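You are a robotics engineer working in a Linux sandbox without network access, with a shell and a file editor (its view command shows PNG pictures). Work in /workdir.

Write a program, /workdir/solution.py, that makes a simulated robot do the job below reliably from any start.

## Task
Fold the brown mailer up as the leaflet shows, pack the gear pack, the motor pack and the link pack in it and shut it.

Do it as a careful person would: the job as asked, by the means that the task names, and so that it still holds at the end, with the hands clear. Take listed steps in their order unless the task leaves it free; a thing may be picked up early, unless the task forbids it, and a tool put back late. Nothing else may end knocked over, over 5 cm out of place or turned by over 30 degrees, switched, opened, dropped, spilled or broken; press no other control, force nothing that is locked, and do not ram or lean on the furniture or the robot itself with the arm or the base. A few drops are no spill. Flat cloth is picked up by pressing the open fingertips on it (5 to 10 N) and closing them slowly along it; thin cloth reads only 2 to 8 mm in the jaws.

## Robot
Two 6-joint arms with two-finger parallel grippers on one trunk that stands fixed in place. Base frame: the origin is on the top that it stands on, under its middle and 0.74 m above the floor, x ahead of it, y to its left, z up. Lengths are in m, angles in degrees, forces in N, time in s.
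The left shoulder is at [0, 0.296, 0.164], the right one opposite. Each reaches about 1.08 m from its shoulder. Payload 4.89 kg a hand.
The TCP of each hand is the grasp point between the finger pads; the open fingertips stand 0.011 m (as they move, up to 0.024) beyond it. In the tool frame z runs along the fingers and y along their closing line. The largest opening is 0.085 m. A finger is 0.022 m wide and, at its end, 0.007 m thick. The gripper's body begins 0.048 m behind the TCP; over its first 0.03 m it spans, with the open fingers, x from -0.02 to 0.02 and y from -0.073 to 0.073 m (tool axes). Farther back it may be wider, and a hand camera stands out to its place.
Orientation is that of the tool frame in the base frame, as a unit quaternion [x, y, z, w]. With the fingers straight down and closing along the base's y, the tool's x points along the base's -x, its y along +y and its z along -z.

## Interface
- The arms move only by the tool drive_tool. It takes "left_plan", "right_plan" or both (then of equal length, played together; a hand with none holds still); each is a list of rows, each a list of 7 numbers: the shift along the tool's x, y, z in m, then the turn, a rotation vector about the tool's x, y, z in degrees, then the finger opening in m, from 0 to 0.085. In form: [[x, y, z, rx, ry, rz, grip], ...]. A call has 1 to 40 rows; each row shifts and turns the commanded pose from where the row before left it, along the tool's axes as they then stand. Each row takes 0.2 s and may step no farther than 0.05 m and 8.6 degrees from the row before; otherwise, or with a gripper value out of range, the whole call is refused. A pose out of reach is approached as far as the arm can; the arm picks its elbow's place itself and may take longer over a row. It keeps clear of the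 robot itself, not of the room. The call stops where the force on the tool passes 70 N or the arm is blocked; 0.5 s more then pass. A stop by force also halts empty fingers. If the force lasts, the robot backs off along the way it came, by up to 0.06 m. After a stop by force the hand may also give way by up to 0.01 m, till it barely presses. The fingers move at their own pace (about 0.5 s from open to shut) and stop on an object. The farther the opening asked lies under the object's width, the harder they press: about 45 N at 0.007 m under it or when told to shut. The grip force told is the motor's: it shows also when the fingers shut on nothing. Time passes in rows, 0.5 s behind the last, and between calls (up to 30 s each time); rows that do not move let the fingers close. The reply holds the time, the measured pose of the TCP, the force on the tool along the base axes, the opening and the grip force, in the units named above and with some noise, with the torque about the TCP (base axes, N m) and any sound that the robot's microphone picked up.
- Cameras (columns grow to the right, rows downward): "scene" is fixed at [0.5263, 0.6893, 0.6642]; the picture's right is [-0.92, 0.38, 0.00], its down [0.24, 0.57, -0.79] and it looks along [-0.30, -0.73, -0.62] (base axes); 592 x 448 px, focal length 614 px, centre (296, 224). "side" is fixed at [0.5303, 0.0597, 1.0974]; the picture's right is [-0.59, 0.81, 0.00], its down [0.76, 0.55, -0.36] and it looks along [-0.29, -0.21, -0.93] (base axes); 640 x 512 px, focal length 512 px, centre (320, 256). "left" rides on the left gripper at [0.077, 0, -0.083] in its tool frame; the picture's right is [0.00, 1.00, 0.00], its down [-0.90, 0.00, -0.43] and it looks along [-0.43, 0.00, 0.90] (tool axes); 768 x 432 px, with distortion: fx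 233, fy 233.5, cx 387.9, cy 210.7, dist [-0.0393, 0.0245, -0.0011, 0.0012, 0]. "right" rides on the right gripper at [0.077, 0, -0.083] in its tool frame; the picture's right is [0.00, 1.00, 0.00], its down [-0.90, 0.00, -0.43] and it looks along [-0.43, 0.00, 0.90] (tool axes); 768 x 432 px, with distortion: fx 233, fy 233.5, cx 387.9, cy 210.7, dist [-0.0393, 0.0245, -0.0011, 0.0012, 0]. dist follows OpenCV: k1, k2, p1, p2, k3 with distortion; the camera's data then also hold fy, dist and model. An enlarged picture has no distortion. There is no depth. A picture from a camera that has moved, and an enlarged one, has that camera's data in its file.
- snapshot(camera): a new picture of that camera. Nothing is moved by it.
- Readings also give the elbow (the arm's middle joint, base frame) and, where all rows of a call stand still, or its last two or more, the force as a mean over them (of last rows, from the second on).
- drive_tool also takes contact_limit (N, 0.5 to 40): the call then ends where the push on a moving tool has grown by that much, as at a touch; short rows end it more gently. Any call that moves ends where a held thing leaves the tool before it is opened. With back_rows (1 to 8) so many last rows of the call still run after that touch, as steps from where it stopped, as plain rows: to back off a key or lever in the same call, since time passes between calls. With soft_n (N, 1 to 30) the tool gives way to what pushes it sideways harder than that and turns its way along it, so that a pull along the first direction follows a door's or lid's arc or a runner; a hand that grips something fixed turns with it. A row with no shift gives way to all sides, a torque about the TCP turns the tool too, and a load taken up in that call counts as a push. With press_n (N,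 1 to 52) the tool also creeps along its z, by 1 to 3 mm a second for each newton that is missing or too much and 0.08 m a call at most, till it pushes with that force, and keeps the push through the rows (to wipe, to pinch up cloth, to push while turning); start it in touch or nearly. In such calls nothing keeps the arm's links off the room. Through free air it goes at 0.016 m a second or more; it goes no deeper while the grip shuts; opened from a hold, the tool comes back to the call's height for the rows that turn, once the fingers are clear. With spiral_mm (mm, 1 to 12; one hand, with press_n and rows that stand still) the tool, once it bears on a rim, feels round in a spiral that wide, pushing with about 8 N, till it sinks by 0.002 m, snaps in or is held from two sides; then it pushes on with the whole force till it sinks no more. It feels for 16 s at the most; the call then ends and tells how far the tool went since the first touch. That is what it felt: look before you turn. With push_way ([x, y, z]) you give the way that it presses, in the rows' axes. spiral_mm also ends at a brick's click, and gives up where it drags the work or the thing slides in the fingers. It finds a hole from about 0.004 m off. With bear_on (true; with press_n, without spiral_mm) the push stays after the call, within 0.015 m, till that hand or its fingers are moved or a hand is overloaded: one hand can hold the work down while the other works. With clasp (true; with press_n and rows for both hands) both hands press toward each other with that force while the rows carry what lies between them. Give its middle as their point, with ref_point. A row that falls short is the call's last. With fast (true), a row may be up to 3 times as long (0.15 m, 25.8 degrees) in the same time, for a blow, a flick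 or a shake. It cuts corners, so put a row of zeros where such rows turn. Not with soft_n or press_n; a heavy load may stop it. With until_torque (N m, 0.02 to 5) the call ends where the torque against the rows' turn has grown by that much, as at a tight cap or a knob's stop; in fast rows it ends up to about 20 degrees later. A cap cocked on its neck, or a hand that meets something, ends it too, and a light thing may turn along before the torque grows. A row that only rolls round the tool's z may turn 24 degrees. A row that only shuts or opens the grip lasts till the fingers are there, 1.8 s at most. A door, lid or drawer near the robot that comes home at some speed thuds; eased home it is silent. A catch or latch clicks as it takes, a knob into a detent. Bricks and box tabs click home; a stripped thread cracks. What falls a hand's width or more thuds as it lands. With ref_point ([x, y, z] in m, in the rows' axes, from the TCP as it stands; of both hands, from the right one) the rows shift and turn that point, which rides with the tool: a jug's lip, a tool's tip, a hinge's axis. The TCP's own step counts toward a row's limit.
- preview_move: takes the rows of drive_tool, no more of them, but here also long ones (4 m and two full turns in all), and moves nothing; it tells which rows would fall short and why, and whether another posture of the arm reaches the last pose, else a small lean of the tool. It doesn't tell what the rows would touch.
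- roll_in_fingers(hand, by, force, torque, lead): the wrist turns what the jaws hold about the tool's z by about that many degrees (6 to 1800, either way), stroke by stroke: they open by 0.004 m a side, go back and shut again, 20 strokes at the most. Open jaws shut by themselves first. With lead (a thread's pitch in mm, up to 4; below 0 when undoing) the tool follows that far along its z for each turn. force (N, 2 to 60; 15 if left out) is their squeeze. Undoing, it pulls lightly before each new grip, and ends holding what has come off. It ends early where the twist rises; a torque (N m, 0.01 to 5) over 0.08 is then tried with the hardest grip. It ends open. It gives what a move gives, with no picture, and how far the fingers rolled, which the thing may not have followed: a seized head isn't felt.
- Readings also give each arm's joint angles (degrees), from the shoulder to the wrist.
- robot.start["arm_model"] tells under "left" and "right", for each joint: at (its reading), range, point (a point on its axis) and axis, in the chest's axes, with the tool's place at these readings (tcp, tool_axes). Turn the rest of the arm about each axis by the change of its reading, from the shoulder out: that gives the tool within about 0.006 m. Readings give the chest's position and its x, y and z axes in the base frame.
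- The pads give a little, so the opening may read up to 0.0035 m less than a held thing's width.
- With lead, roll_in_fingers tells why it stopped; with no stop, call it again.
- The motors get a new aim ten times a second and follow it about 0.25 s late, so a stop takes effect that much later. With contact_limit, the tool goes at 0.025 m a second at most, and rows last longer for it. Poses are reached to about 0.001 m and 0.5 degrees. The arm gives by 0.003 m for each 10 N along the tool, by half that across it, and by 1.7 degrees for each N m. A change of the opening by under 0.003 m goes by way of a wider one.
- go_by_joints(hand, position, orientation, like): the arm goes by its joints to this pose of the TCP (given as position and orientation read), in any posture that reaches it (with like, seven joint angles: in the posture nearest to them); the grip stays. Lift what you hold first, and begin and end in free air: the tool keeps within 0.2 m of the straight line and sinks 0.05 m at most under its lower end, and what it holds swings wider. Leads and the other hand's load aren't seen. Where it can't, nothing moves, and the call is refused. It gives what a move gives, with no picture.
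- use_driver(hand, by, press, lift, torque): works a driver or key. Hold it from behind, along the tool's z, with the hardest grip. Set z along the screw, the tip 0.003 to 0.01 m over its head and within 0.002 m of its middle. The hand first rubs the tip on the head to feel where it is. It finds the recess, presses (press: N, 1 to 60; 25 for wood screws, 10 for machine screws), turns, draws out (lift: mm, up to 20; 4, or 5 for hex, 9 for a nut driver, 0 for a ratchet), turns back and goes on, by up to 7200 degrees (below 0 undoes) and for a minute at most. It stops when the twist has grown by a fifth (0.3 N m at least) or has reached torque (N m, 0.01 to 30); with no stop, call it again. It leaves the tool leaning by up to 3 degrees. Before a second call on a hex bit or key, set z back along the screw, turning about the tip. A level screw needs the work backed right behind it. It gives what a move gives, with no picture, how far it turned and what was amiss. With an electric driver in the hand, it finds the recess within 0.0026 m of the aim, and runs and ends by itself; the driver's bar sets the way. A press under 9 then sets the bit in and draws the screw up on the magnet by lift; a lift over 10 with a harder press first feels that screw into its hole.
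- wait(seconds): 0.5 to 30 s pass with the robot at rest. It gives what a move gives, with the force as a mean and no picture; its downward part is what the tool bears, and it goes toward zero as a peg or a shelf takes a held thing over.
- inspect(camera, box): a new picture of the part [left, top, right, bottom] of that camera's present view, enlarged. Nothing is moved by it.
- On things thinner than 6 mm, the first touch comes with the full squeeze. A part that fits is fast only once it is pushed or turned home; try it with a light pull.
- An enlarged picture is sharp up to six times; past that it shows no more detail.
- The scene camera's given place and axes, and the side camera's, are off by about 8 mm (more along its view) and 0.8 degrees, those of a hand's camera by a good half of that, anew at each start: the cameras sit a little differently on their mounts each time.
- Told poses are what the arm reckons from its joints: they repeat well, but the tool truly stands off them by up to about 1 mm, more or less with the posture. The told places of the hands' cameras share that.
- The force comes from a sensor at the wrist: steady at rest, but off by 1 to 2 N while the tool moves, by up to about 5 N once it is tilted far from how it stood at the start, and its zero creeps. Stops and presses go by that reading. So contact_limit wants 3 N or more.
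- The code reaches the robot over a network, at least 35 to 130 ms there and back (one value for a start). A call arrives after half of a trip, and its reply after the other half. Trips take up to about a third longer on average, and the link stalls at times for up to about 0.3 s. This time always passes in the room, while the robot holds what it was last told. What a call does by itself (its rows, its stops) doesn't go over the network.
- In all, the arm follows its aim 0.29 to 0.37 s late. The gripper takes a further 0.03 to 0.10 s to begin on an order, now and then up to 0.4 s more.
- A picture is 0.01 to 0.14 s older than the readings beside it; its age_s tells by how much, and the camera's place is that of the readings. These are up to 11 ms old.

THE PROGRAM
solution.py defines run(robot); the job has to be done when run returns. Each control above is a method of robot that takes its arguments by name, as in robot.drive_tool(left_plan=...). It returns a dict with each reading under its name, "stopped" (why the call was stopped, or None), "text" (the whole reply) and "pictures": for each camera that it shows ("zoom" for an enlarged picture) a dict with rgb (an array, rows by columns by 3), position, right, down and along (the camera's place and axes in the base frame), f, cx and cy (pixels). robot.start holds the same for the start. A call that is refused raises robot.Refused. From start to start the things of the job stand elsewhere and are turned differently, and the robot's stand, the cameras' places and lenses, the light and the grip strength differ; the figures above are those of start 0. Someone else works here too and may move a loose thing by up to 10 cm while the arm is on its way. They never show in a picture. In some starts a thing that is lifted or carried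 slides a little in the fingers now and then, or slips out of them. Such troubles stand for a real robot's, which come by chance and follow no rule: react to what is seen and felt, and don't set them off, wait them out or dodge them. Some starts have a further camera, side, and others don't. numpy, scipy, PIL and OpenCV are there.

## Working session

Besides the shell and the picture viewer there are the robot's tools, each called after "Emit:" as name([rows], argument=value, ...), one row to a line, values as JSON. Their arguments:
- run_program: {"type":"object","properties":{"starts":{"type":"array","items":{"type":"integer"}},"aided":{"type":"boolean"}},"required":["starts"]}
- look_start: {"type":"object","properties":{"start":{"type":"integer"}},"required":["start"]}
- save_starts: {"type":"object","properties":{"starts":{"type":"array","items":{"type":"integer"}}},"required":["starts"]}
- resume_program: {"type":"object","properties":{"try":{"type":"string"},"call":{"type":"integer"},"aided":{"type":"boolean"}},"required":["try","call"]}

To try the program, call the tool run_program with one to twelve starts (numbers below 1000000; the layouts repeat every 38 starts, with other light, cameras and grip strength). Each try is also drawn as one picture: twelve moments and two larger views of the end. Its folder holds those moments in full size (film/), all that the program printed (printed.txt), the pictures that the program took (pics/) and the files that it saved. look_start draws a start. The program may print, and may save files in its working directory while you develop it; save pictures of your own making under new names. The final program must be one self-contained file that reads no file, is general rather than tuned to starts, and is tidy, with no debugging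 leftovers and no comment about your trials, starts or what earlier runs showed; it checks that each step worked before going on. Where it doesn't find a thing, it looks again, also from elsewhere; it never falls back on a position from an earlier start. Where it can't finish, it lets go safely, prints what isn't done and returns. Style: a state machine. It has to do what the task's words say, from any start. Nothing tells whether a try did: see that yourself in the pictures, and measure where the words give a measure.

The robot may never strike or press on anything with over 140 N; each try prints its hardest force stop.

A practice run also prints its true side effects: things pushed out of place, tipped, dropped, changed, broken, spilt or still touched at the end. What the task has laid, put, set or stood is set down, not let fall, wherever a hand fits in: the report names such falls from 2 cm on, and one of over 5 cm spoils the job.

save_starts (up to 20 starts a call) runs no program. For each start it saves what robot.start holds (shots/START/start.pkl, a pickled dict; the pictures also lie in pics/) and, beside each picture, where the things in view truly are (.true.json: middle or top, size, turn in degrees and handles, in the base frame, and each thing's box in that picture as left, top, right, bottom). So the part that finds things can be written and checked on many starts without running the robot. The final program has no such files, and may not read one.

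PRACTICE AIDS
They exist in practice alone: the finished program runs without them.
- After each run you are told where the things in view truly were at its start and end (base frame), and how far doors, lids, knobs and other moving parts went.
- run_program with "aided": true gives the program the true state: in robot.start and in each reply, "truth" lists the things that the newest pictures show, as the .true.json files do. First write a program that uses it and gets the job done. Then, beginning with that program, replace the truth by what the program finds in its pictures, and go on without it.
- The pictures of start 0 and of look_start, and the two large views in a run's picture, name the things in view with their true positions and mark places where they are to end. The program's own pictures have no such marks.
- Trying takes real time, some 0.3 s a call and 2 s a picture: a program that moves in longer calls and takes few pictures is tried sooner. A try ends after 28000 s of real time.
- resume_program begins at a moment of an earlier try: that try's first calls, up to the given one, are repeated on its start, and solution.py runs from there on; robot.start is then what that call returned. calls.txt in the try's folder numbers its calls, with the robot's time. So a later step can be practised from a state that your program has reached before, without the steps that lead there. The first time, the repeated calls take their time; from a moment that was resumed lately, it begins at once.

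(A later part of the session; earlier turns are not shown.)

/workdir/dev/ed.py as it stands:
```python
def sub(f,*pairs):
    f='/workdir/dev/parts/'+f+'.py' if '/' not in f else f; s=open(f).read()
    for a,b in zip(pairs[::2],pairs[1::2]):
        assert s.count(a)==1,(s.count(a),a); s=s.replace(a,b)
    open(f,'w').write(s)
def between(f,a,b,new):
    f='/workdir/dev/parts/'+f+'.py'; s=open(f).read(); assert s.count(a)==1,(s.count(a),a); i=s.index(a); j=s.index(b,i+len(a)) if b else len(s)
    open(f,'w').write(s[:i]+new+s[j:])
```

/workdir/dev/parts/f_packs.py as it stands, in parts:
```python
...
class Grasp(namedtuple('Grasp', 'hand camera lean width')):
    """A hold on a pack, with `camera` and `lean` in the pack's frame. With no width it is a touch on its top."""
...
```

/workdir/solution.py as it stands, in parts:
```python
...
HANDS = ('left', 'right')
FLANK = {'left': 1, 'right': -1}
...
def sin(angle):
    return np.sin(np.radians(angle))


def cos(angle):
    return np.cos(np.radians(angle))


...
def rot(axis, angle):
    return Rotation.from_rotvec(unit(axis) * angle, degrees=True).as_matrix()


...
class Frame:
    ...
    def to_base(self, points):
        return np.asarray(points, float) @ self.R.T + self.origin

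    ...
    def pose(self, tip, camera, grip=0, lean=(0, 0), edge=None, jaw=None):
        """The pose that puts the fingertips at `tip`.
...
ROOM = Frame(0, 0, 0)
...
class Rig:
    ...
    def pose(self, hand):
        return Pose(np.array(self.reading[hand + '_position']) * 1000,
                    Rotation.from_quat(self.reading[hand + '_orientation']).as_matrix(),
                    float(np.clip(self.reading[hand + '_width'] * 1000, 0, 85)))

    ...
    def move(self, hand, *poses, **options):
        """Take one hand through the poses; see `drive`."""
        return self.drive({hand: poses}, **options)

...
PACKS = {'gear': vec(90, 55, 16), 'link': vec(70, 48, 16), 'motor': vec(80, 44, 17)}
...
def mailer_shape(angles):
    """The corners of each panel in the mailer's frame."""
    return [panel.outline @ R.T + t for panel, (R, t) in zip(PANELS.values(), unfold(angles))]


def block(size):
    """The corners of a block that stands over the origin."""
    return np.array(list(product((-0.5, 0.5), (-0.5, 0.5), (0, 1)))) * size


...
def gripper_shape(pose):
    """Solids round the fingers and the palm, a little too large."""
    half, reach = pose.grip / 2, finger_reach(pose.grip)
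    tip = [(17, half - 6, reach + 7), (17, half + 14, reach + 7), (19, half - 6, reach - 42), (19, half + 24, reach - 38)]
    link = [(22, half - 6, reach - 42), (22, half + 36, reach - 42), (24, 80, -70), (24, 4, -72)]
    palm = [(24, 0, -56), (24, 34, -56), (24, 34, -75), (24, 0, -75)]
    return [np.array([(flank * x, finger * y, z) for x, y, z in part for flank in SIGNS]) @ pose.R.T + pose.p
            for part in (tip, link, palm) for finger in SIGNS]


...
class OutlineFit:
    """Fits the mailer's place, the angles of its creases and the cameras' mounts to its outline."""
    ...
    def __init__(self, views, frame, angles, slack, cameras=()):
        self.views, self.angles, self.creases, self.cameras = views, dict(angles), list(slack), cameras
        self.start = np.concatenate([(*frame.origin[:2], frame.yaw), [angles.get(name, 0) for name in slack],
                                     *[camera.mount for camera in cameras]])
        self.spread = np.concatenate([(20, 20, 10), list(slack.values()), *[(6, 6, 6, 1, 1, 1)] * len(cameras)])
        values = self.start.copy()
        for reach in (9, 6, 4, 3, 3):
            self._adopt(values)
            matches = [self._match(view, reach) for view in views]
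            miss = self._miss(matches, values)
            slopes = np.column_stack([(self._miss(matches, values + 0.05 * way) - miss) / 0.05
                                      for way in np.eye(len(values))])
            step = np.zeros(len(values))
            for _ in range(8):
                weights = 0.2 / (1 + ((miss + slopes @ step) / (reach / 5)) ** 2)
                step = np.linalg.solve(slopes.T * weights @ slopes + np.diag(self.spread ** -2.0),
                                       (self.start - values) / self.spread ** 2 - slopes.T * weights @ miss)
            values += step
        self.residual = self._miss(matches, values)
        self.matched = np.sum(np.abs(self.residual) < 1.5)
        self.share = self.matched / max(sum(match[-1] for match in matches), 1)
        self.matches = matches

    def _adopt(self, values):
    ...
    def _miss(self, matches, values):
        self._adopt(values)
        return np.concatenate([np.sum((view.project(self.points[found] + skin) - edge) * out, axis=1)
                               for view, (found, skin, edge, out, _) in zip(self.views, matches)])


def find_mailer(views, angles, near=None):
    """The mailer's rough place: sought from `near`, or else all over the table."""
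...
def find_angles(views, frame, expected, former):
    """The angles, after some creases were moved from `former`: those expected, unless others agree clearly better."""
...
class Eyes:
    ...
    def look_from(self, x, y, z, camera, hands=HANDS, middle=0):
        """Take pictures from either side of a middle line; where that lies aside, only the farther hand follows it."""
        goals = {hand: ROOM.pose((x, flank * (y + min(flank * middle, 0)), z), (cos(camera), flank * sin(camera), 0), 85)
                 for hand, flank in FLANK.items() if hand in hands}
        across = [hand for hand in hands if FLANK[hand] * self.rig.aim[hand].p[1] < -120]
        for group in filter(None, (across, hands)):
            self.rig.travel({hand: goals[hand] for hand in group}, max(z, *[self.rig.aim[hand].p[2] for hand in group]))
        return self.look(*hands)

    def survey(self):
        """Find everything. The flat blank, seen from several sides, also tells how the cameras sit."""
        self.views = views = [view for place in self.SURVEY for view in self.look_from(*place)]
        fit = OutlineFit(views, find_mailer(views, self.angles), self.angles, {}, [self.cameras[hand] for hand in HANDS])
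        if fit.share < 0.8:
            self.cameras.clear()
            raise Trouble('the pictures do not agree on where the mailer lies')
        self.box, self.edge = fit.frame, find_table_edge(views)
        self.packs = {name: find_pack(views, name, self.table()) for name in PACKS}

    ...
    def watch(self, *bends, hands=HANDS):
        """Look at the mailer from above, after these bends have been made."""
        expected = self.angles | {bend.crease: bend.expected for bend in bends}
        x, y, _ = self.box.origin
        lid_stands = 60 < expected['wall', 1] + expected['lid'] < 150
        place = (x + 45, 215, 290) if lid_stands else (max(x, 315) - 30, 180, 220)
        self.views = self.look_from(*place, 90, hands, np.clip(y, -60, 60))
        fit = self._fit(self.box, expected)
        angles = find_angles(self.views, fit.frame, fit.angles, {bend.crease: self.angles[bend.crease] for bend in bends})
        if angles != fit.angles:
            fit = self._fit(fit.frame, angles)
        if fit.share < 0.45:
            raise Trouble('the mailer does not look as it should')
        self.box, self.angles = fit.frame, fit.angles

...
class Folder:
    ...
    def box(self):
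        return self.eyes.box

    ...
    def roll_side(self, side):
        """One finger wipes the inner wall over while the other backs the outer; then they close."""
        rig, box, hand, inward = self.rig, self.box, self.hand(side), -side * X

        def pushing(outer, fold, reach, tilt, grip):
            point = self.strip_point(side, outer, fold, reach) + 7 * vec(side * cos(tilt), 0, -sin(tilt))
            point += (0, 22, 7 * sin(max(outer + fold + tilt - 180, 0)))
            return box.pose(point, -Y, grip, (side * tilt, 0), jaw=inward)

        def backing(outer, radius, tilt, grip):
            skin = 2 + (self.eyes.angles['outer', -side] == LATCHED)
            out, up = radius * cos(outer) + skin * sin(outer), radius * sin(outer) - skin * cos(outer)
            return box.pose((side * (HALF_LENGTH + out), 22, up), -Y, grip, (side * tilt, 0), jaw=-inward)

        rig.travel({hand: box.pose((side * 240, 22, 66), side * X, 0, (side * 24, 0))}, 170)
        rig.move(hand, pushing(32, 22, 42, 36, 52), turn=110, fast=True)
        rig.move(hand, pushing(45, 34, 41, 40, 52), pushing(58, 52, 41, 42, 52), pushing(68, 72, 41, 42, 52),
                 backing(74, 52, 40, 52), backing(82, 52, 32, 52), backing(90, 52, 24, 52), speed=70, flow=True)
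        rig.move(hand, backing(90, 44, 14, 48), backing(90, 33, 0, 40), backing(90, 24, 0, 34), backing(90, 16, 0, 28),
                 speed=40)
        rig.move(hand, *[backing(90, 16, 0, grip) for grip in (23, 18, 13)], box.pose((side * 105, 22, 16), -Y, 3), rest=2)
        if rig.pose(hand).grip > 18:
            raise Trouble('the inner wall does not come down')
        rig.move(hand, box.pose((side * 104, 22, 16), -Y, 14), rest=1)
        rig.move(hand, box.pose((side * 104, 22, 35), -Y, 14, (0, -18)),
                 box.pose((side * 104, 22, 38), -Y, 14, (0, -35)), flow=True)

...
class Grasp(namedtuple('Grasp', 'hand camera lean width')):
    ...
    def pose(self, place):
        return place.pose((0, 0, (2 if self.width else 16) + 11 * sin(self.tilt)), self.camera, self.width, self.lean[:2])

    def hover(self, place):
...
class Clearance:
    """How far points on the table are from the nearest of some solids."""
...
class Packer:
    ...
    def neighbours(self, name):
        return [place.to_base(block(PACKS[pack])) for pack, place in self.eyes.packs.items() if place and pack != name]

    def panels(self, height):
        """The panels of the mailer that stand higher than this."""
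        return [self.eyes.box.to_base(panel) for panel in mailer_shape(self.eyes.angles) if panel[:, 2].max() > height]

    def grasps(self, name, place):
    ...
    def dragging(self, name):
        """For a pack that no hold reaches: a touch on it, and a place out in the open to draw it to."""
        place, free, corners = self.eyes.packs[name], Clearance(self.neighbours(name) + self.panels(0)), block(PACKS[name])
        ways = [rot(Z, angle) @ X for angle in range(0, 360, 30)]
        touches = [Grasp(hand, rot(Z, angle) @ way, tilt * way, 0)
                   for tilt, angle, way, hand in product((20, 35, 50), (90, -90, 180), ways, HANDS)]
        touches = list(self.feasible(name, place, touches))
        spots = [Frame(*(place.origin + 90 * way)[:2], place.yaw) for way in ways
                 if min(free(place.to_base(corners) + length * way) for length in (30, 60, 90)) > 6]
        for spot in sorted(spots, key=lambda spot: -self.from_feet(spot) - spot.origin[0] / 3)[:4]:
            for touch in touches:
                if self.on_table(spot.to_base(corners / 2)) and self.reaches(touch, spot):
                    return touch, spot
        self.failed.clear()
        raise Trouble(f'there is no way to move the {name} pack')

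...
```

```bash
cd /workdir && cat > /tmp/e.py <<'EOF'
from ed import *
sub('c_sight',
"""    tip = [(17, half - 6, reach + 7), (17, half + 14, reach + 7), (19, half - 6, reach - 42), (19, half + 24, reach - 38)]
""","""    tip = [(17, half - 6, reach + 7), (17, half + 14, reach + 7),
           (19, half - 6, reach - 42), (19, half + 24, reach - 38)]
""",
"""        self.residual = self._miss(matches, values)
        self.matched = np.sum(np.abs(self.residual) < 1.5)
        self.share = self.matched / max(sum(match[-1] for match in matches), 1)
        self.matches = matches
""","""        self.share = np.sum(np.abs(self._miss(matches, values)) < 1.5) / max(sum(match[-1] for match in matches), 1)
""",
"""        goals = {hand: ROOM.pose((x, flank * (y + min(flank * middle, 0)), z), (cos(camera), flank * sin(camera), 0), 85)
                 for hand, flank in FLANK.items() if hand in hands}
""","""        goals = {hand: ROOM.pose((x, flank * (y + min(flank * middle, 0)), z), rot(Z, flank * camera) @ X, 85)
                 for hand, flank in FLANK.items() if hand in hands}
""",
"""        fit = OutlineFit(views, find_mailer(views, self.angles), self.angles, {}, [self.cameras[hand] for hand in HANDS])
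""","""        cameras = [self.cameras[hand] for hand in HANDS]
        fit = OutlineFit(views, find_mailer(views, self.angles), self.angles, {}, cameras)
""",
"""        angles = find_angles(self.views, fit.frame, fit.angles, {bend.crease: self.angles[bend.crease] for bend in bends})
""","""        former = {bend.crease: self.angles[bend.crease] for bend in bends}
        angles = find_angles(self.views, fit.frame, fit.angles, former)
""")
sub('d_fold',
"""        rig.move(hand, *[backing(90, 16, 0, grip) for grip in (23, 18, 13)], box.pose((side * 105, 22, 16), -Y, 3), rest=2)
""","""        rig.move(hand, *[backing(90, 16, 0, grip) for grip in (23, 18, 13)], box.pose((side * 105, 22, 16), -Y, 3),
                 rest=2)
""")
sub('f_packs',
"""        return place.pose((0, 0, (2 if self.width else 16) + 11 * sin(self.tilt)), self.camera, self.width, self.lean[:2])
""","""        height = (2 if self.width else 16) + 11 * sin(self.tilt)
        return place.pose(height * Z, self.camera, self.width, self.lean[:2])
""",
"""        return [self.eyes.box.to_base(panel) for panel in mailer_shape(self.eyes.angles) if panel[:, 2].max() > height]
""","""        return [self.eyes.box.to_base(panel) for panel in mailer_shape(self.eyes.angles) if max(panel[:, 2]) > height]
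""",
"""        place, free, corners = self.eyes.packs[name], Clearance(self.neighbours(name) + self.panels(0)), block(PACKS[name])
""","""        place, corners = self.eyes.packs[name], block(PACKS[name])
        free = Clearance(self.neighbours(name) + self.panels(0))
""")
EOF
PYTHONPATH=dev python3 /tmp/e.py; awk 'length>120{print FILENAME": "FNR": "length": "$0}' dev/parts/*.py; dev/build; python3 -m pyflakes solution.py 2>&1 | head
```

```text
dev/parts/f_packs.py: 88: 121:         holds = [Grasp(hand, sign * camera, sign * tilt * camera, across) for camera, across in ((X, width), (Y, length))
1780 solution.py
python3.13: No module named pyflakes
```

```bash
cd /workdir && cat > /tmp/e.py <<'EOF'
from ed import *
sub('f_packs',
"""        holds = [Grasp(hand, sign * camera, sign * tilt * camera, across) for camera, across in ((X, width), (Y, length))
""","""        holds = [Grasp(hand, sign * way, sign * tilt * way, across) for way, across in ((X, width), (Y, length))
""")
EOF
PYTHONPATH=dev python3 /tmp/e.py; awk 'length>120{print FILENAME": "FNR": "length": "$0}' dev/parts/*.py; dev/build; cat dev/lj.py | head -40; (time python3 dev/lj.py 28) 2>&1 | tail -8 | cut -c1-220
```

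```text
1780 solution.py
"""local job: lj.py start [from-state|-] [until-state] ; states cached in /tmp/js"""
import sys,os,pickle; sys.path.insert(0,'/workdir/dev')
from loc import *
start=int(sys.argv[1]); a=sys.argv[2] if len(sys.argv)>2 else '-'; b=sys.argv[3] if len(sys.argv)>3 else None
os.makedirs('/tmp/js',exist_ok=True)
s=Sim(start,edge=float(os.environ.get('EDGE',.364 if start==33 else .9 if start==16 else .464))); memo=None
if a!='-': s.load(f'/tmp/js/{start}_{a}.sim'); memo=pickle.load(open(f'/tmp/js/{start}_{a}.memo','rb'))
spy=Spy(s); spy.after=s.report
seen={a}
def on_state(m):
    if m['state'] not in seen: seen.add(m['state']); s.save(f"/tmp/js/{start}_{m['state']}.sim"); pickle.dump(m,open(f"/tmp/js/{start}_{m['state']}.memo",'wb'))
if os.environ.get('FILM'): s.film_dt=float(os.environ['FILM']); s.view=eval(os.environ.get('VIEW','(35,30)'))
try: dev_run(s,memo,b,on_state,spy,save=False)
finally: s.sheet()
304 542s look_from L(-179.7,-28.6,220.0) F(-0,0,-0) w85 R(179.4,-25.3,219.7) F(0,0,0) w85   | 
   SEE (368,-1,269.5) q=0.75 err(-0.0,0.1,-0.0) L=86/89 TF=90/90 RBE=83/90 RFE=83/90 RLW=91/88 LBE=84/90 LFE=83/90 LLW=92/88
The mailer is folded, packed and shut.
END brown(368,-1,2,-90,0) gear (350,-56,11,180,0) motor(347,1,12,-5,0) link (341,53,11,180,0) FW=90 BW=91 L=89 TF=90 LFE=90 LBE=90 LOW=90 LWT=90 LIW=90 LLW=88 RFE=90 RBE=90 ROW=90 RWT=90 RIW=90 RLW=88

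real	1m52.801s
user	1m48.379s
sys	0m1.684s
```

Emit:
run_program(starts=[256,257,259,260,263,265,261,228,229,230,231,232])

```text
start 256: the program ran to its end; ended at 705 s after 384 calls; force stops 0; side effects: none; picture: runs/035_start256/film.png
truly, at the start (base frame, m): brown mailer middle [0.317, -0.052, 0.002], turned 95.0 degrees; gear pack middle [0.238, -0.429, 0.008], turned 64.0 degrees; brown mailer inside top [0.313, -0.053, 0.003], turned 95.0 degrees; motor pack middle [0.075, 0.229, 0.009], turned -67.0 degrees; link pack middle [0.277, 0.267, 0.008], turned 107.0 degrees; brown mailer right front ear middle [0.407, 0.091, 0.002], turned to -0.0 degrees (shut 90.0, open 0.0); brown mailer left front ear middle [0.43, -0.178, 0.002], turned to -0.0 degrees (shut 90.0, open 0.0); brown mailer front wall middle [0.42, -0.044, 0.002], turned to 0.0 degrees (shut 90.0, open 0.0); brown mailer left inner wall middle [0.337, -0.276, 0.002], turned to 0.0 degrees (shut 90.0, open 0.0); brown mailer right wall top middle [0.301, 0.132, 0.002], turned to 0.0 degrees (shut 90.0, open 0.0); brown mailer right inner wall middle [0.298, 0.171, 0.002], turned to 0.0 degrees (shut 90.0, open 0.0); brown mailer right outer wall middle [0.305, 0.092, 0.002], turned to -0.0 degrees (shut 90.0, open 0.0); brown mailer left wall top middle [0.333, -0.237, 0.002], turned to 0.0 degrees (shut 90.0, open 0.0); brown mailer left outer wall middle [0.33, -0.197, 0.002], turned to 0.0 degrees (shut 90.0, open 0.0)
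truly, at the end (base frame, m): brown mailer middle [0.323, -0.006, 0.002], turned -87.0 degrees; gear pack middle [0.329, -0.059, 0.011], turned -177.0 degrees; brown mailer inside top [0.327, -0.006, 0.003], turned -87.0 degrees; motor pack middle [0.325, -0.002, 0.012], turned 2.0 degrees; link pack middle [0.324, 0.049, 0.011], turned -178.0 degrees; brown mailer left wall top middle [0.318, 0.099, 0.074], turned to 92.5 degrees (shut 90.0, open 0.0); brown mailer right wall top middle [0.328, -0.111, 0.075], turned to 88.9 degrees (shut 90.0, open 0.0); brown mailer left lid wing middle [0.32, 0.09, 0.046], turned to 92.7 degrees (shut 90.0, open 0.0); brown mailer right lid wing middle [0.329, -0.102, 0.046], turned to 91.5 degrees (shut 90.0, open 0.0); brown mailer right front ear middle [0.292, -0.112, 0.037], turned to 89.6 degrees (shut 90.0, open 0.0); brown mailer left outer wall middle [0.318, 0.103, 0.038], turned to 89.6 degrees (shut 90.0, open 0.0); brown mailer right outer wall middle [0.328, -0.114, 0.038], turned to 89.6 degrees (shut 90.0, open 0.0); brown mailer left front ear middle [0.282, 0.098, 0.037], turned to 89.6 degrees (shut 90.0, open 0.0); brown mailer right inner wall middle [0.327, -0.107, 0.039], turned to 90.5 degrees (shut 90.0, open 0.0); brown mailer left inner wall middle [0.318, 0.096, 0.038], turned to 87.0 degrees (shut 90.0, open 0.0); brown mailer left back ear middle [0.354, 0.101, 0.037], turned to 89.6 degrees (shut 90.0, open 0.0)
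truly, parts that move: brown mailer right front ear turns from 90 (shut) to 0 (open) degrees: -0 at the start, -76.1 to 150 on the way, 89.6 at the end; brown mailer left front ear turns from 90 (shut) to 0 (open) degrees: -0 at the start, -76.1 to 151.2 on the way, 89.6 at the end; brown mailer front wall turns from 90 (shut) to 0 (open) degrees: 0 at the start, 0 to 160.8 on the way, 90.5 at the end; brown mailer left inner wall turns from 90 (shut) to 0 (open) degrees: 0 at the start, -0.1 to 109.2 on the way, 87 at the end; brown mailer right wall top turns from 90 (shut) to 0 (open) degrees: 0 at the start, 0 to 90 on the way, 88.9 at the end; brown mailer right inner wall turns from 90 (shut) to 0 (open) degrees: 0 at the start, -0.3 to 120 on the way, 90.5 at the end; brown mailer right outer wall turns from 90 (shut) to 0 (open) degrees: -0 at the start, -0.1 to 90.4 on the way, 89.6 at the end; brown mailer left wall top turns from 90 (shut) to 0 (open) degrees: 0 at the start, 0 to 93 on the way, 92.5 at the end
Trouble with raising the front wall: a crease stands at only 0 degrees
Trouble with raising the front wall: a crease stands at only 1 degrees
The mailer is folded, packed and shut.

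start 257: the program ran to its end; ended at 495 s after 260 calls; force stops 0; side effects: pressed on wally+ with the arm or base; gear pack was let fall 2 cm into its place; picture: runs/035_start257/film.png
truly, at the start (base frame, m): brown mailer middle [0.262, 0.0, 0.002], turned 113.0 degrees; gear pack middle [0.088, -0.297, 0.008], turned 78.0 degrees; brown mailer inside top [0.258, -0.002, 0.003], turned 113.0 degrees; motor pack middle [0.314, 0.307, 0.009], turned 9.0 degrees; link pack middle [0.215, 0.377, 0.008], turned 108.0 degrees; brown mailer left front ear middle [0.409, -0.084, 0.002], turned to -0.0 degrees (shut 90.0, open 0.0); brown mailer front wall middle [0.356, 0.041, 0.002], turned to 0.0 degrees (shut 90.0, open 0.0); brown mailer left outer wall middle [0.319, -0.133, 0.002], turned to 0.0 degrees (shut 90.0, open 0.0); brown mailer left wall top middle [0.335, -0.17, 0.002], turned to 0.0 degrees (shut 90.0, open 0.0); brown mailer left inner wall middle [0.351, -0.206, 0.002], turned to 0.0 degrees (shut 90.0, open 0.0); brown mailer right front ear middle [0.301, 0.164, 0.002], turned to -0.0 degrees (shut 90.0, open 0.0)
truly, at the end (base frame, m): brown mailer middle [0.326, -0.001, 0.002], turned -89.0 degrees; gear pack middle [0.093, -0.283, 0.008], turned 77.0 degrees; brown mailer inside top [0.33, -0.001, 0.003], turned -89.0 degrees; motor pack middle [0.401, 0.4, 0.009], turned 0.0 degrees; link pack middle [0.215, 0.377, 0.008], turned 108.0 degrees; brown mailer right wall top middle [0.327, -0.107, 0.075], turned to 86.6 degrees (shut 90.0, open 0.0); brown mailer right front ear middle [0.292, -0.107, 0.036], turned to 89.6 degrees (shut 90.0, open 0.0); brown mailer left lid wing middle [0.448,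 0.125, 0.116], turned to 0.1 degrees (shut 90.0, open 0.0); brown mailer right outer wall middle [0.327, -0.11, 0.038], turned to 89.6 degrees (shut 90.0, open 0.0); brown mailer right inner wall middle [0.327, -0.103, 0.039], turned to 92.8 degrees (shut 90.0, open 0.0); brown mailer right back ear middle [0.367, -0.106, 0.039], turned to 89.6 degrees (shut 90.0, open 0.0); brown mailer front wall middle [0.26, -0.002, 0.038], turned to 91.0 degrees (shut 90.0, open 0.0); brown mailer right lid wing middle [0.451, -0.125, 0.116], turned to 0.2 degrees (shut 90.0, open 0.0); brown mailer tuck flap middle [0.525, 0.001, 0.178], turned to -0.9 degrees (shut 90.0, open 0.0); brown mailer left wall top middle [0.325, 0.104, 0.074], turned to 91.8 degrees (shut 90.0, open 0.0)
truly, parts that move: brown mailer left front ear turns from 90 (shut) to 0 (open) degrees: -0 at the start, -77.5 to 150.8 on the way, 89.6 at the end; brown mailer front wall turns from 90 (shut) to 0 (open) degrees: 0 at the start, 0 to 161.2 on the way, 91 at the end; brown mailer left outer wall turns from 90 (shut) to 0 (open) degrees: 0 at the start, -0.1 to 90.3 on the way, 89.6 at the end; brown mailer left wall top turns from 90 (shut) to 0 (open) degrees: 0 at the start, 0 to 92 on the way, 91.8 at the end; brown mailer left inner wall turns from 90 (shut) to 0 (open) degrees: 0 at the start, -0.2 to 110.8 on the way, 87.7 at the end; brown mailer right front ear turns from 90 (shut) to 0 (open) degrees: -0 at the start, -77.5 to 149 on the way, 89.6 at the end; brown mailer left back ear turns from 90 (shut) to 0 (open) degrees: 0 at the start, -77.3 to 148 on the way, 89.6 at the end; brown mailer right outer wall turns from 90 (shut) to 0 (open) degrees: -0 at the start, -0.1 to 90.4 on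 the way, 89.6 at the end
Trouble with raising the front wall: the fingers did not close on the motor pack
Trouble with packing the gear pack: something is in the way of the pack
Trouble with packing the gear pack: stopped in row 2 (right hand): the arm was blocked (upper arm on something outside); the commanded pose is now the measured one
Trouble with packing the gear pack: stopped in row 2 (right hand): the arm was blocked (upper arm on something outside); the commanded pose is now the measured one
Trouble with packing the gear pack: stopped in row 3 (right hand): the arm was blocked (upper arm on something outside); the commanded pose is now the measured one
Not done: packing the gear pack, packing the link pack, packing the motor pack, raising the lid, folding the right wing in, folding the left wing in, tucking the lid in

start 259: the program ran to its end; ended at 633 s after 310 calls; force stops 0; side effects: none; picture: runs/035_start259/film.png
truly, at the start (base frame, m): brown mailer middle [0.282, -0.094, 0.002], turned 74.0 degrees; gear pack middle [0.3, -0.537, 0.008], turned 131.0 degrees; brown mailer inside top [0.278, -0.093, 0.003], turned 74.0 degrees; motor pack middle [0.202, 0.169, 0.009], turned 170.0 degrees; link pack middle [0.186, 0.315, 0.008], turned 67.0 degrees; brown mailer left front ear middle [0.342, -0.252, 0.002], turned to -0.0 degrees (shut 90.0, open 0.0); brown mailer right front ear middle [0.417, 0.008, 0.002], turned to -0.0 degrees (shut 90.0, open 0.0); brown mailer right inner wall middle [0.344, 0.122, 0.002], turned to 0.0 degrees (shut 90.0, open 0.0); brown mailer left inner wall middle [0.22, -0.309, 0.002], turned to 0.0 degrees (shut 90.0, open 0.0); brown mailer right wall top middle [0.333,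 0.084, 0.002], turned to 0.0 degrees (shut 90.0, open 0.0); brown mailer left wall top middle [0.231, -0.271, 0.002], turned to 0.0 degrees (shut 90.0, open 0.0); brown mailer front wall middle [0.381, -0.122, 0.002], turned to 0.0 degrees (shut 90.0, open 0.0); brown mailer left outer wall middle [0.242, -0.233, 0.002], turned to 0.0 degrees (shut 90.0, open 0.0); brown mailer right outer wall middle [0.322, 0.046, 0.002], turned to -0.0 degrees (shut 90.0, open 0.0)
truly, at the end (base frame, m): brown mailer middle [0.326, -0.003, 0.002], turned -88.0 degrees; gear pack middle [0.333, -0.057, 0.011], turned -178.0 degrees; brown mailer inside top [0.33, -0.003, 0.003], turned -88.0 degrees; motor pack middle [0.329, -0.001, 0.012], turned -178.0 degrees; link pack middle [0.329, 0.055, 0.011], turned 2.0 degrees; brown mailer right wall top middle [0.33, -0.108, 0.075], turned to 84.2 degrees (shut 90.0, open 0.0); brown mailer left wall top middle [0.322, 0.102, 0.074], turned to 91.4 degrees (shut 90.0, open 0.0); brown mailer right lid wing middle [0.331, -0.099, 0.047], turned to 91.4 degrees (shut 90.0, open 0.0); brown mailer left lid wing middle [0.325, 0.093, 0.047], turned to 92.4 degrees (shut 90.0, open 0.0); brown mailer right front ear middle [0.294, -0.109, 0.036], turned to 89.6 degrees (shut 90.0, open 0.0); brown mailer left outer wall middle [0.322, 0.106, 0.038], turned to 89.6 degrees (shut 90.0, open 0.0); brown mailer right outer wall middle [0.33, -0.111, 0.038], turned to 89.7 degrees (shut 90.0, open 0.0); brown mailer right inner wall middle [0.33, -0.104, 0.039], turned to 95.2 degrees (shut 90.0, open 0.0); brown mailer left front ear middle [0.287, 0.101, 0.036], turned to 89.6 degrees (shut 90.0, open 0.0); brown mailer left inner wall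 middle [0.322, 0.098, 0.038], turned to 88.1 degrees (shut 90.0, open 0.0); brown mailer left back ear middle [0.359, 0.103, 0.037], turned to 89.6 degrees (shut 90.0, open 0.0)
truly, parts that move: brown mailer left front ear turns from 90 (shut) to 0 (open) degrees: -0 at the start, -76.4 to 150.4 on the way, 89.6 at the end; brown mailer right front ear turns from 90 (shut) to 0 (open) degrees: -0 at the start, -76.4 to 149.9 on the way, 89.6 at the end; brown mailer right inner wall turns from 90 (shut) to 0 (open) degrees: 0 at the start, -0.3 to 120.2 on the way, 95.2 at the end; brown mailer left inner wall turns from 90 (shut) to 0 (open) degrees: 0 at the start, -0.4 to 109.2 on the way, 88.1 at the end; brown mailer right wall top turns from 90 (shut) to 0 (open) degrees: 0 at the start, 0 to 85.3 on the way, 84.2 at the end; brown mailer left wall top turns from 90 (shut) to 0 (open) degrees: 0 at the start, 0 to 92 on the way, 91.4 at the end; brown mailer front wall turns from 90 (shut) to 0 (open) degrees: 0 at the start, 0 to 160.9 on the way, 90.9 at the end; brown mailer left outer wall turns from 90 (shut) to 0 (open) degrees: 0 at the start, -0.1 to 90.4 on the way, 89.6 at the end
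The mailer is folded, packed and shut.

start 260: the program ran to its end; ended at 612 s after 314 calls; force stops 0; side effects: none; picture: runs/035_start260/film.png
truly, at the start (base frame, m): brown mailer middle [0.31, 0.023, 0.002], turned 84.0 degrees; gear pack middle [0.245, -0.377, 0.008], turned -107.0 degrees; brown mailer inside top [0.306, 0.024, 0.003], turned 84.0 degrees; motor pack middle [0.26, 0.385, 0.009], turned -122.0 degrees; link pack middle [0.156, 0.295, 0.008], turned 139.0 degrees; brown mailer front wall middle [0.413, 0.013, 0.002], turned to 0.0 degrees (shut 90.0, open 0.0); brown mailer left front ear middle [0.398, -0.121, 0.002], turned to -0.0 degrees (shut 90.0, open 0.0); brown mailer right front ear middle [0.425, 0.148, 0.002], turned to -0.0 degrees (shut 90.0, open 0.0); brown mailer left outer wall middle [0.296, -0.121, 0.002], turned to 0.0 degrees (shut 90.0, open 0.0); brown mailer left wall top middle [0.292, -0.161, 0.002], turned to 0.0 degrees (shut 90.0, open 0.0); brown mailer left inner wall middle [0.288, -0.2, 0.002], turned to 0.0 degrees (shut 90.0, open 0.0); brown mailer right inner wall middle [0.332, 0.246, 0.002], turned to 0.0 degrees (shut 90.0, open 0.0); brown mailer right outer wall middle [0.325, 0.167, 0.002], turned to -0.0 degrees (shut 90.0, open 0.0)
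truly, at the end (base frame, m): brown mailer middle [0.326, -0.002, 0.002], turned -88.0 degrees; gear pack middle [0.332, -0.056, 0.011], turned -177.0 degrees; brown mailer inside top [0.33, -0.002, 0.003], turned -88.0 degrees; motor pack middle [0.329, -0.001, 0.012], turned 2.0 degrees; link pack middle [0.329, 0.055, 0.011], turned -177.0 degrees; brown mailer left wall top middle [0.322, 0.103, 0.074], turned to 92.4 degrees (shut 90.0, open 0.0); brown mailer right wall top middle [0.331, -0.107, 0.075], turned to 88.4 degrees (shut 90.0, open 0.0); brown mailer left lid wing middle [0.323, 0.094, 0.047], turned to 92.3 degrees (shut 90.0, open 0.0); brown mailer right lid wing middle [0.331, -0.098, 0.047], turned to 92.4 degrees (shut 90.0, open 0.0); brown mailer right front ear middle [0.294, -0.109, 0.037], turned to 89.6 degrees (shut 90.0, open 0.0); brown mailer left outer wall middle [0.322, 0.106, 0.038], turned to 89.6 degrees (shut 90.0, open 0.0); brown mailer right outer wall middle [0.331, -0.111, 0.038], turned to 89.6 degrees (shut 90.0, open 0.0); brown mailer left front ear middle [0.286, 0.101, 0.037], turned to 89.6 degrees (shut 90.0, open 0.0); brown mailer right inner wall middle [0.33, -0.104, 0.039], turned to 91.0 degrees (shut 90.0, open 0.0); brown mailer left inner wall middle [0.322, 0.099, 0.038], turned to 87.0 degrees (shut 90.0, open 0.0); brown mailer left back ear middle [0.358, 0.104, 0.037], turned to 89.6 degrees (shut 90.0, open 0.0)
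truly, parts that move: brown mailer front wall turns from 90 (shut) to 0 (open) degrees: 0 at the start, 0 to 160.8 on the way, 90 at the end; brown mailer left front ear turns from 90 (shut) to 0 (open) degrees: -0 at the start, -76.2 to 150.4 on the way, 89.6 at the end; brown mailer right front ear turns from 90 (shut) to 0 (open) degrees: -0 at the start, -76.2 to 151.4 on the way, 89.6 at the end; brown mailer left outer wall turns from 90 (shut) to 0 (open) degrees: 0 at the start, -0.1 to 90.5 on the way, 89.6 at the end; brown mailer left wall top turns from 90 (shut) to 0 (open) degrees: 0 at the start, 0 to 93.1 on the way, 92.4 at the end; brown mailer left inner wall turns from 90 (shut) to 0 (open) degrees: 0 at the start, -0.5 to 109.2 on the way, 87 at the end; brown mailer right inner wall turns from 90 (shut) to 0 (open) degrees: 0 at the start, -0.1 to 120.7 on the way, 91 at the end; brown mailer right outer wall turns from 90 (shut) to 0 (open) degrees: -0 at the start, -0.1 to 90.5 on the way, 89.6 at the end
The mailer is folded, packed and shut.

start 263: the program ran to its end; ended at 658 s after 326 calls; force stops 0; side effects: none; picture: runs/035_start263/film.png
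truly, at the start (base frame, m): brown mailer middle [0.307, -0.095, 0.002], turned 83.0 degrees; gear pack middle [0.283, -0.442, 0.008], turned 39.0 degrees; brown mailer inside top [0.303, -0.095, 0.003], turned 83.0 degrees; motor pack middle [0.191, 0.168, 0.009], turned 121.0 degrees; link pack middle [0.11, 0.293, 0.008], turned 146.0 degrees; brown mailer left front ear middle [0.391, -0.242, 0.002], turned to -0.0 degrees (shut 90.0, open 0.0); brown mailer right front ear middle [0.425, 0.026, 0.002], turned to -0.0 degrees (shut 90.0, open 0.0); brown mailer right inner wall middle [0.336, 0.127, 0.002], turned to 0.0 degrees (shut 90.0, open 0.0); brown mailer left inner wall middle [0.278, -0.318, 0.002], turned to 0.0 degrees (shut 90.0, open 0.0); brown mailer left wall top middle [0.283, -0.279, 0.002], turned to 0.0 degrees (shut 90.0, open 0.0); brown mailer right wall top middle [0.331, 0.088, 0.002], turned to 0.0 degrees (shut 90.0, open 0.0); brown mailer left outer wall middle [0.288, -0.239, 0.002], turned to 0.0 degrees (shut 90.0, open 0.0); brown mailer right outer wall middle [0.325, 0.048, 0.002], turned to -0.0 degrees (shut 90.0, open 0.0); brown mailer front wall middle [0.409, -0.108, 0.002], turned to 0.0 degrees (shut 90.0, open 0.0); brown mailer right back ear middle [0.223, 0.052, 0.002], turned to 0.0 degrees (shut 90.0, open 0.0); brown mailer left back ear middle [0.189, -0.216, 0.002], turned to 0.0 degrees (shut 90.0, open 0.0)
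truly, at the end (base frame, m): brown mailer middle [0.328, 0.002, 0.002], turned -89.0 degrees; gear pack middle [0.332, -0.052, 0.011], turned 0.0 degrees; brown mailer inside top [0.332, 0.002, 0.003], turned -89.0 degrees; motor pack middle [0.333, 0.003, 0.012], turned -178.0 degrees; link pack middle [0.33, 0.06, 0.011], turned -180.0 degrees; brown mailer right wall top middle [0.33, -0.103, 0.075], turned to 88.2 degrees (shut 90.0, open 0.0); brown mailer left wall top middle [0.327, 0.107, 0.074], turned to 91.9 degrees (shut 90.0, open 0.0); brown mailer right lid wing middle [0.331, -0.094, 0.047], turned to 91.6 degrees (shut 90.0, open 0.0); brown mailer left lid wing middle [0.328, 0.099, 0.047], turned to 91.2 degrees (shut 90.0, open 0.0); brown mailer right outer wall middle [0.33, -0.106, 0.038], turned to 89.6 degrees (shut 90.0, open 0.0); brown mailer right front ear middle [0.294, -0.104, 0.036], turned to 89.6 degrees (shut 90.0, open 0.0); brown mailer left outer wall middle [0.327, 0.111, 0.038], turned to 89.6 degrees (shut 90.0, open 0.0); brown mailer left front ear middle [0.291, 0.107, 0.036], turned to 89.6 degrees (shut 90.0, open 0.0); brown mailer right inner wall middle [0.329, -0.099, 0.039], turned to 91.2 degrees (shut 90.0, open 0.0); brown mailer left inner wall middle [0.327, 0.103, 0.038], turned to 87.6 degrees (shut 90.0, open 0.0); brown mailer left back ear middle [0.363, 0.108, 0.037], turned to 89.6 degrees (shut 90.0, open 0.0)
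truly, parts that move: brown mailer left front ear turns from 90 (shut) to 0 (open) degrees: -0 at the start, -76.3 to 149.5 on the way, 89.6 at the end; brown mailer right front ear turns from 90 (shut) to 0 (open) degrees: -0 at the start, -76.3 to 149.3 on the way, 89.6 at the end; brown mailer right inner wall turns from 90 (shut) to 0 (open) degrees: 0 at the start, -0.5 to 120.4 on the way, 91.2 at the end; brown mailer left inner wall turns from 90 (shut) to 0 (open) degrees: 0 at the start, -0.3 to 109.3 on the way, 87.6 at the end; brown mailer left wall top turns from 90 (shut) to 0 (open) degrees: 0 at the start, 0 to 92.5 on the way, 91.9 at the end; brown mailer right wall top turns from 90 (shut) to 0 (open) degrees: 0 at the start, 0 to 89.4 on the way, 88.2 at the end; brown mailer left outer wall turns from 90 (shut) to 0 (open) degrees: 0 at the start, -0.1 to 90.4 on the way, 89.6 at the end; brown mailer right outer wall turns from 90 (shut) to 0 (open) degrees: -0 at the start, -0.1 to 90.4 on the way, 89.6 at the end
Trouble with raising the front wall: stopped in row 6 (left hand): the held thing left the tool; the commanded pose is now the measured one
The mailer is folded, packed and shut.

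start 265: the program ran to its end; ended at 651 s after 327 calls; force stops 0; side effects: none; picture: runs/035_start265/film.png
truly, at the start (base frame, m): brown mailer middle [0.269, -0.055, 0.002], turned 112.0 degrees; gear pack middle [0.346, -0.368, 0.008], turned -153.0 degrees; brown mailer inside top [0.265, -0.056, 0.003], turned 112.0 degrees; motor pack middle [0.378, 0.231, 0.009], turned -83.0 degrees; link pack middle [0.223, 0.289, 0.008], turned 119.0 degrees; brown mailer left inner wall middle [0.353, -0.262, 0.002], turned to 0.0 degrees (shut 90.0, open 0.0); brown mailer left front ear middle [0.414, -0.142, 0.002], turned to -0.0 degrees (shut 90.0, open 0.0); brown mailer left wall top middle [0.339, -0.226, 0.002], turned to 0.0 degrees (shut 90.0, open 0.0); brown mailer left outer wall middle [0.324, -0.189, 0.002], turned to 0.0 degrees (shut 90.0, open 0.0)
truly, at the end (base frame, m): brown mailer middle [0.324, 0.003, 0.002], turned -90.0 degrees; gear pack middle [0.328, -0.049, 0.011], turned 0.0 degrees; brown mailer inside top [0.328, 0.003, 0.003], turned -90.0 degrees; motor pack middle [0.327, 0.004, 0.012], turned -180.0 degrees; link pack middle [0.326, 0.061, 0.011], turned 179.0 degrees; brown mailer right wall top middle [0.324, -0.102, 0.075], turned to 88.0 degrees (shut 90.0, open 0.0); brown mailer left wall top middle [0.324, 0.108, 0.074], turned to 91.6 degrees (shut 90.0, open 0.0); brown mailer right lid wing middle [0.326, -0.094, 0.047], turned to 90.4 degrees (shut 90.0, open 0.0); brown mailer left lid wing middle [0.326, 0.099, 0.047], turned to 93.2 degrees (shut 90.0, open 0.0); brown mailer right outer wall middle [0.324, -0.105, 0.038], turned to 89.6 degrees (shut 90.0, open 0.0); brown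 mailer left outer wall middle [0.324, 0.112, 0.038], turned to 89.6 degrees (shut 90.0, open 0.0); brown mailer right front ear middle [0.288, -0.102, 0.036], turned to 89.6 degrees (shut 90.0, open 0.0); brown mailer left front ear middle [0.288, 0.108, 0.036], turned to 89.6 degrees (shut 90.0, open 0.0); brown mailer right inner wall middle [0.324, -0.098, 0.039], turned to 91.5 degrees (shut 90.0, open 0.0); brown mailer left inner wall middle [0.324, 0.104, 0.038], turned to 87.8 degrees (shut 90.0, open 0.0); brown mailer right back ear middle [0.361, -0.102, 0.037], turned to 89.6 degrees (shut 90.0, open 0.0)
truly, parts that move: brown mailer left inner wall turns from 90 (shut) to 0 (open) degrees: 0 at the start, -0.3 to 109.8 on the way, 87.8 at the end; brown mailer left front ear turns from 90 (shut) to 0 (open) degrees: -0 at the start, -77.4 to 149.5 on the way, 89.6 at the end; brown mailer left wall top turns from 90 (shut) to 0 (open) degrees: 0 at the start, 0 to 92.7 on the way, 91.6 at the end; brown mailer left outer wall turns from 90 (shut) to 0 (open) degrees: 0 at the start, -0.1 to 90.4 on the way, 89.6 at the end; brown mailer right front ear turns from 90 (shut) to 0 (open) degrees: -0 at the start, -77.4 to 150 on the way, 89.6 at the end; brown mailer left back ear turns from 90 (shut) to 0 (open) degrees: 0 at the start, -77.4 to 147.7 on the way, 89.6 at the end; brown mailer front wall turns from 90 (shut) to 0 (open) degrees: 0 at the start, 0 to 161.2 on the way, 90.8 at the end; brown mailer right wall top turns from 90 (shut) to 0 (open) degrees: 0 at the start, 0 to 88.9 on the way, 88 at the end
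The mailer is folded, packed and shut.

start 261: the program ran to its end; ended at 647 s after 332 calls; force stops 0; side effects: none; picture: runs/035_start261/film.png
truly, at the start (base frame, m): brown mailer middle [0.188, -0.002, 0.002], turned 123.0 degrees; gear pack middle [0.217, -0.434, 0.008], turned 168.0 degrees; brown mailer inside top [0.185, -0.004, 0.003], turned 123.0 degrees; motor pack middle [0.252, 0.32, 0.009], turned -167.0 degrees; link pack middle [0.028, 0.286, 0.008], turned 157.0 degrees; brown mailer left front ear middle [0.347, -0.061, 0.002], turned to -0.0 degrees (shut 90.0, open 0.0); brown mailer left inner wall middle [0.31, -0.191, 0.002], turned to 0.0 degrees (shut 90.0, open 0.0); brown mailer left wall top middle [0.288, -0.158, 0.002], turned to 0.0 degrees (shut 90.0, open 0.0); brown mailer left outer wall middle [0.267, -0.124, 0.002], turned to 0.0 degrees (shut 90.0, open 0.0); brown mailer front wall middle [0.275, 0.053, 0.002], turned to 0.0 degrees (shut 90.0, open 0.0)
truly, at the end (base frame, m): brown mailer middle [0.302, 0.007, 0.002], turned -85.0 degrees; gear pack middle [0.311, -0.045, 0.011], turned -174.0 degrees; brown mailer inside top [0.306, 0.007, 0.003], turned -85.0 degrees; motor pack middle [0.308, 0.009, 0.012], turned -174.0 degrees; brown mailer left wall top middle [0.292, 0.111, 0.074], turned to 92.7 degrees (shut 90.0, open 0.0); brown mailer right wall top middle [0.312, -0.098, 0.075], turned to 89.0 degrees (shut 90.0, open 0.0); brown mailer left lid wing middle [0.296, 0.102, 0.046], turned to 93.1 degrees (shut 90.0, open 0.0); brown mailer left outer wall middle [0.292, 0.115, 0.038], turned to 89.6 degrees (shut 90.0, open 0.0); brown mailer right lid wing middle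 [0.313, -0.089, 0.046], turned to 91.1 degrees (shut 90.0, open 0.0); brown mailer left inner wall middle [0.293, 0.108, 0.038], turned to 86.7 degrees (shut 90.0, open 0.0); brown mailer right outer wall middle [0.312, -0.101, 0.038], turned to 89.6 degrees (shut 90.0, open 0.0); brown mailer right front ear middle [0.276, -0.101, 0.036], turned to 89.6 degrees (shut 90.0, open 0.0); brown mailer right inner wall middle [0.312, -0.094, 0.039], turned to 90.4 degrees (shut 90.0, open 0.0); brown mailer left back ear middle [0.329, 0.115, 0.037], turned to 89.6 degrees (shut 90.0, open 0.0); brown mailer left front ear middle [0.257, 0.108, 0.036], turned to 89.6 degrees (shut 90.0, open 0.0); brown mailer right back ear middle [0.349, -0.095, 0.037], turned to 89.6 degrees (shut 90.0, open 0.0)
truly, parts that move: brown mailer left front ear turns from 90 (shut) to 0 (open) degrees: -0 at the start, -76.8 to 150 on the way, 89.6 at the end; brown mailer left inner wall turns from 90 (shut) to 0 (open) degrees: 0 at the start, -0.1 to 109.1 on the way, 86.7 at the end; brown mailer left wall top turns from 90 (shut) to 0 (open) degrees: 0 at the start, 0 to 93.1 on the way, 92.7 at the end; brown mailer left outer wall turns from 90 (shut) to 0 (open) degrees: 0 at the start, -0.1 to 90.4 on the way, 89.6 at the end; brown mailer front wall turns from 90 (shut) to 0 (open) degrees: 0 at the start, 0 to 161 on the way, 91 at the end; brown mailer right front ear turns from 90 (shut) to 0 (open) degrees: -0 at the start, -76.8 to 151.7 on the way, 89.6 at the end; brown mailer left back ear turns from 90 (shut) to 0 (open) degrees: 0 at the start, -77 to 147.7 on the way, 89.6 at the end; brown mailer right outer wall turns from 90 (shut) to 0 (open) degrees: -0 at the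 start, -0.1 to 90.3 on the way, 89.6 at the end
The mailer is folded, packed and shut.

start 228: the program ran to its end; ended at 680 s after 352 calls; force stops 0; side effects: none; picture: runs/035_start228/film.png
truly, at the start (base frame, m): brown mailer middle [0.245, -0.135, 0.002], turned 128.0 degrees; gear pack middle [0.276, -0.502, 0.008], turned 122.0 degrees; brown mailer inside top [0.242, -0.137, 0.003], turned 128.0 degrees; motor pack middle [0.227, 0.138, 0.009], turned -25.0 degrees; link pack middle [0.197, 0.305, 0.008], turned 176.0 degrees; brown mailer left inner wall middle [0.382, -0.312, 0.002], turned to 0.0 degrees (shut 90.0, open 0.0); brown mailer left wall top middle [0.358, -0.281, 0.002], turned to 0.0 degrees (shut 90.0, open 0.0); brown mailer left outer wall middle [0.334, -0.249, 0.002], turned to 0.0 degrees (shut 90.0, open 0.0); brown mailer left front ear middle [0.408, -0.179, 0.002], turned to -0.0 degrees (shut 90.0, open 0.0); brown mailer left back ear middle [0.247, -0.304, 0.002], turned to 0.0 degrees (shut 90.0, open 0.0); brown mailer front wall middle [0.326, -0.072, 0.002], turned to 0.0 degrees (shut 90.0, open 0.0); brown mailer left lid wing middle [0.159, -0.359, 0.002], turned to 0.0 degrees (shut 90.0, open 0.0); brown mailer right front ear middle [0.242, 0.034, 0.002], turned to -0.0 degrees (shut 90.0, open 0.0)
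truly, at the end (base frame, m): brown mailer middle [0.332, -0.005, 0.002], turned -90.0 degrees; gear pack middle [0.337, -0.058, 0.011], turned 180.0 degrees; brown mailer inside top [0.336, -0.005, 0.003], turned -90.0 degrees; motor pack middle [0.335, 0.0, 0.012], turned -1.0 degrees; link pack middle [0.336, 0.053, 0.011], turned -180.0 degrees; brown mailer right wall top middle [0.333, -0.11, 0.075], turned to 88.1 degrees (shut 90.0, open 0.0); brown mailer left wall top middle [0.332, 0.101, 0.074], turned to 91.4 degrees (shut 90.0, open 0.0); brown mailer right lid wing middle [0.335, -0.101, 0.047], turned to 91.6 degrees (shut 90.0, open 0.0); brown mailer left lid wing middle [0.334, 0.091, 0.047], turned to 92.7 degrees (shut 90.0, open 0.0); brown mailer right outer wall middle [0.333, -0.113, 0.038], turned to 89.6 degrees (shut 90.0, open 0.0); brown mailer right front ear middle [0.297, -0.11, 0.036], turned to 89.6 degrees (shut 90.0, open 0.0); brown mailer left outer wall middle [0.332, 0.104, 0.038], turned to 89.6 degrees (shut 90.0, open 0.0); brown mailer right inner wall middle [0.333, -0.106, 0.039], turned to 91.3 degrees (shut 90.0, open 0.0); brown mailer left front ear middle [0.296, 0.1, 0.036], turned to 89.6 degrees (shut 90.0, open 0.0); brown mailer left inner wall middle [0.332, 0.097, 0.038], turned to 88.0 degrees (shut 90.0, open 0.0); brown mailer right back ear middle [0.37, -0.11, 0.037], turned to 89.6 degrees (shut 90.0, open 0.0)
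truly, parts that move: brown mailer left inner wall turns from 90 (shut) to 0 (open) degrees: 0 at the start, -0.4 to 110.5 on the way, 88 at the end; brown mailer left wall top turns from 90 (shut) to 0 (open) degrees: 0 at the start, 0 to 92.4 on the way, 91.4 at the end; brown mailer left outer wall turns from 90 (shut) to 0 (open) degrees: 0 at the start, -0.1 to 90.3 on the way, 89.6 at the end; brown mailer left front ear turns from 90 (shut) to 0 (open) degrees: -0 at the start, -77.1 to 149.7 on the way, 89.6 at the end; brown mailer left back ear turns from 90 (shut) to 0 (open) degrees: 0 at the start, -77.5 to 149.4 on the way, 89.6 at the end; brown mailer front wall turns from 90 (shut) to 0 (open) degrees: 0 at the start, 0 to 161.1 on the way, 90.9 at the end; brown mailer left lid wing turns from 90 (shut) to 0 (open) degrees: 0 at the start, 0 to 160.6 on the way, 92.7 at the end; brown mailer right front ear turns from 90 (shut) to 0 (open) degrees: -0 at the start, -77.1 to 148.9 on the way, 89.6 at the end
Trouble with raising the front wall: a crease stands at only 1 degrees
The mailer is folded, packed and shut.

start 229: the program ran to its end; ended at 649 s after 323 calls; force stops 0; side effects: none; picture: runs/035_start229/film.png
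truly, at the start (base frame, m): brown mailer middle [0.306, -0.048, 0.002], turned 79.0 degrees; gear pack middle [0.344, -0.431, 0.008], turned -16.0 degrees; brown mailer inside top [0.302, -0.047, 0.003], turned 79.0 degrees; motor pack middle [0.181, 0.238, 0.009], turned 149.0 degrees; link pack middle [0.2, 0.352, 0.008], turned 171.0 degrees; brown mailer right inner wall middle [0.35, 0.172, 0.002], turned to 0.0 degrees (shut 90.0, open 0.0); brown mailer right front ear middle [0.432, 0.065, 0.002], turned to -0.0 degrees (shut 90.0, open 0.0); brown mailer right wall top middle [0.342, 0.134, 0.002], turned to 0.0 degrees (shut 90.0, open 0.0); brown mailer right outer wall middle [0.334, 0.095, 0.002], turned to -0.0 degrees (shut 90.0, open 0.0); brown mailer left front ear middle [0.379, -0.2, 0.002], turned to -0.0 degrees (shut 90.0, open 0.0); brown mailer front wall middle [0.406, -0.068, 0.002], turned to 0.0 degrees (shut 90.0, open 0.0); brown mailer right back ear middle [0.232, 0.105, 0.002], turned to 0.0 degrees (shut 90.0, open 0.0)
truly, at the end (base frame, m): brown mailer middle [0.325, -0.002, 0.002], turned -87.0 degrees; gear pack middle [0.331, -0.055, 0.011], turned 2.0 degrees; brown mailer inside top [0.329, -0.002, 0.003], turned -87.0 degrees; motor pack middle [0.328, 0.001, 0.012], turned -178.0 degrees; link pack middle [0.326, 0.054, 0.011], turned -178.0 degrees; brown mailer left wall top middle [0.319, 0.103, 0.074], turned to 92.6 degrees (shut 90.0, open 0.0); brown mailer right wall top middle [0.331, -0.107, 0.075], turned to 89.9 degrees (shut 90.0, open 0.0); brown mailer left lid wing middle [0.322, 0.094, 0.046], turned to 92.0 degrees (shut 90.0, open 0.0); brown mailer right lid wing middle [0.332, -0.098,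 0.046], turned to 92.5 degrees (shut 90.0, open 0.0); brown mailer right front ear middle [0.295, -0.109, 0.036], turned to 89.6 degrees (shut 90.0, open 0.0); brown mailer left outer wall middle [0.319, 0.106, 0.038], turned to 89.6 degrees (shut 90.0, open 0.0); brown mailer right outer wall middle [0.331, -0.11, 0.038], turned to 89.6 degrees (shut 90.0, open 0.0); brown mailer left front ear middle [0.284, 0.101, 0.036], turned to 89.6 degrees (shut 90.0, open 0.0); brown mailer left inner wall middle [0.32, 0.099, 0.038], turned to 86.8 degrees (shut 90.0, open 0.0); brown mailer right inner wall middle [0.331, -0.103, 0.039], turned to 89.6 degrees (shut 90.0, open 0.0); brown mailer left back ear middle [0.356, 0.105, 0.037], turned to 89.6 degrees (shut 90.0, open 0.0)
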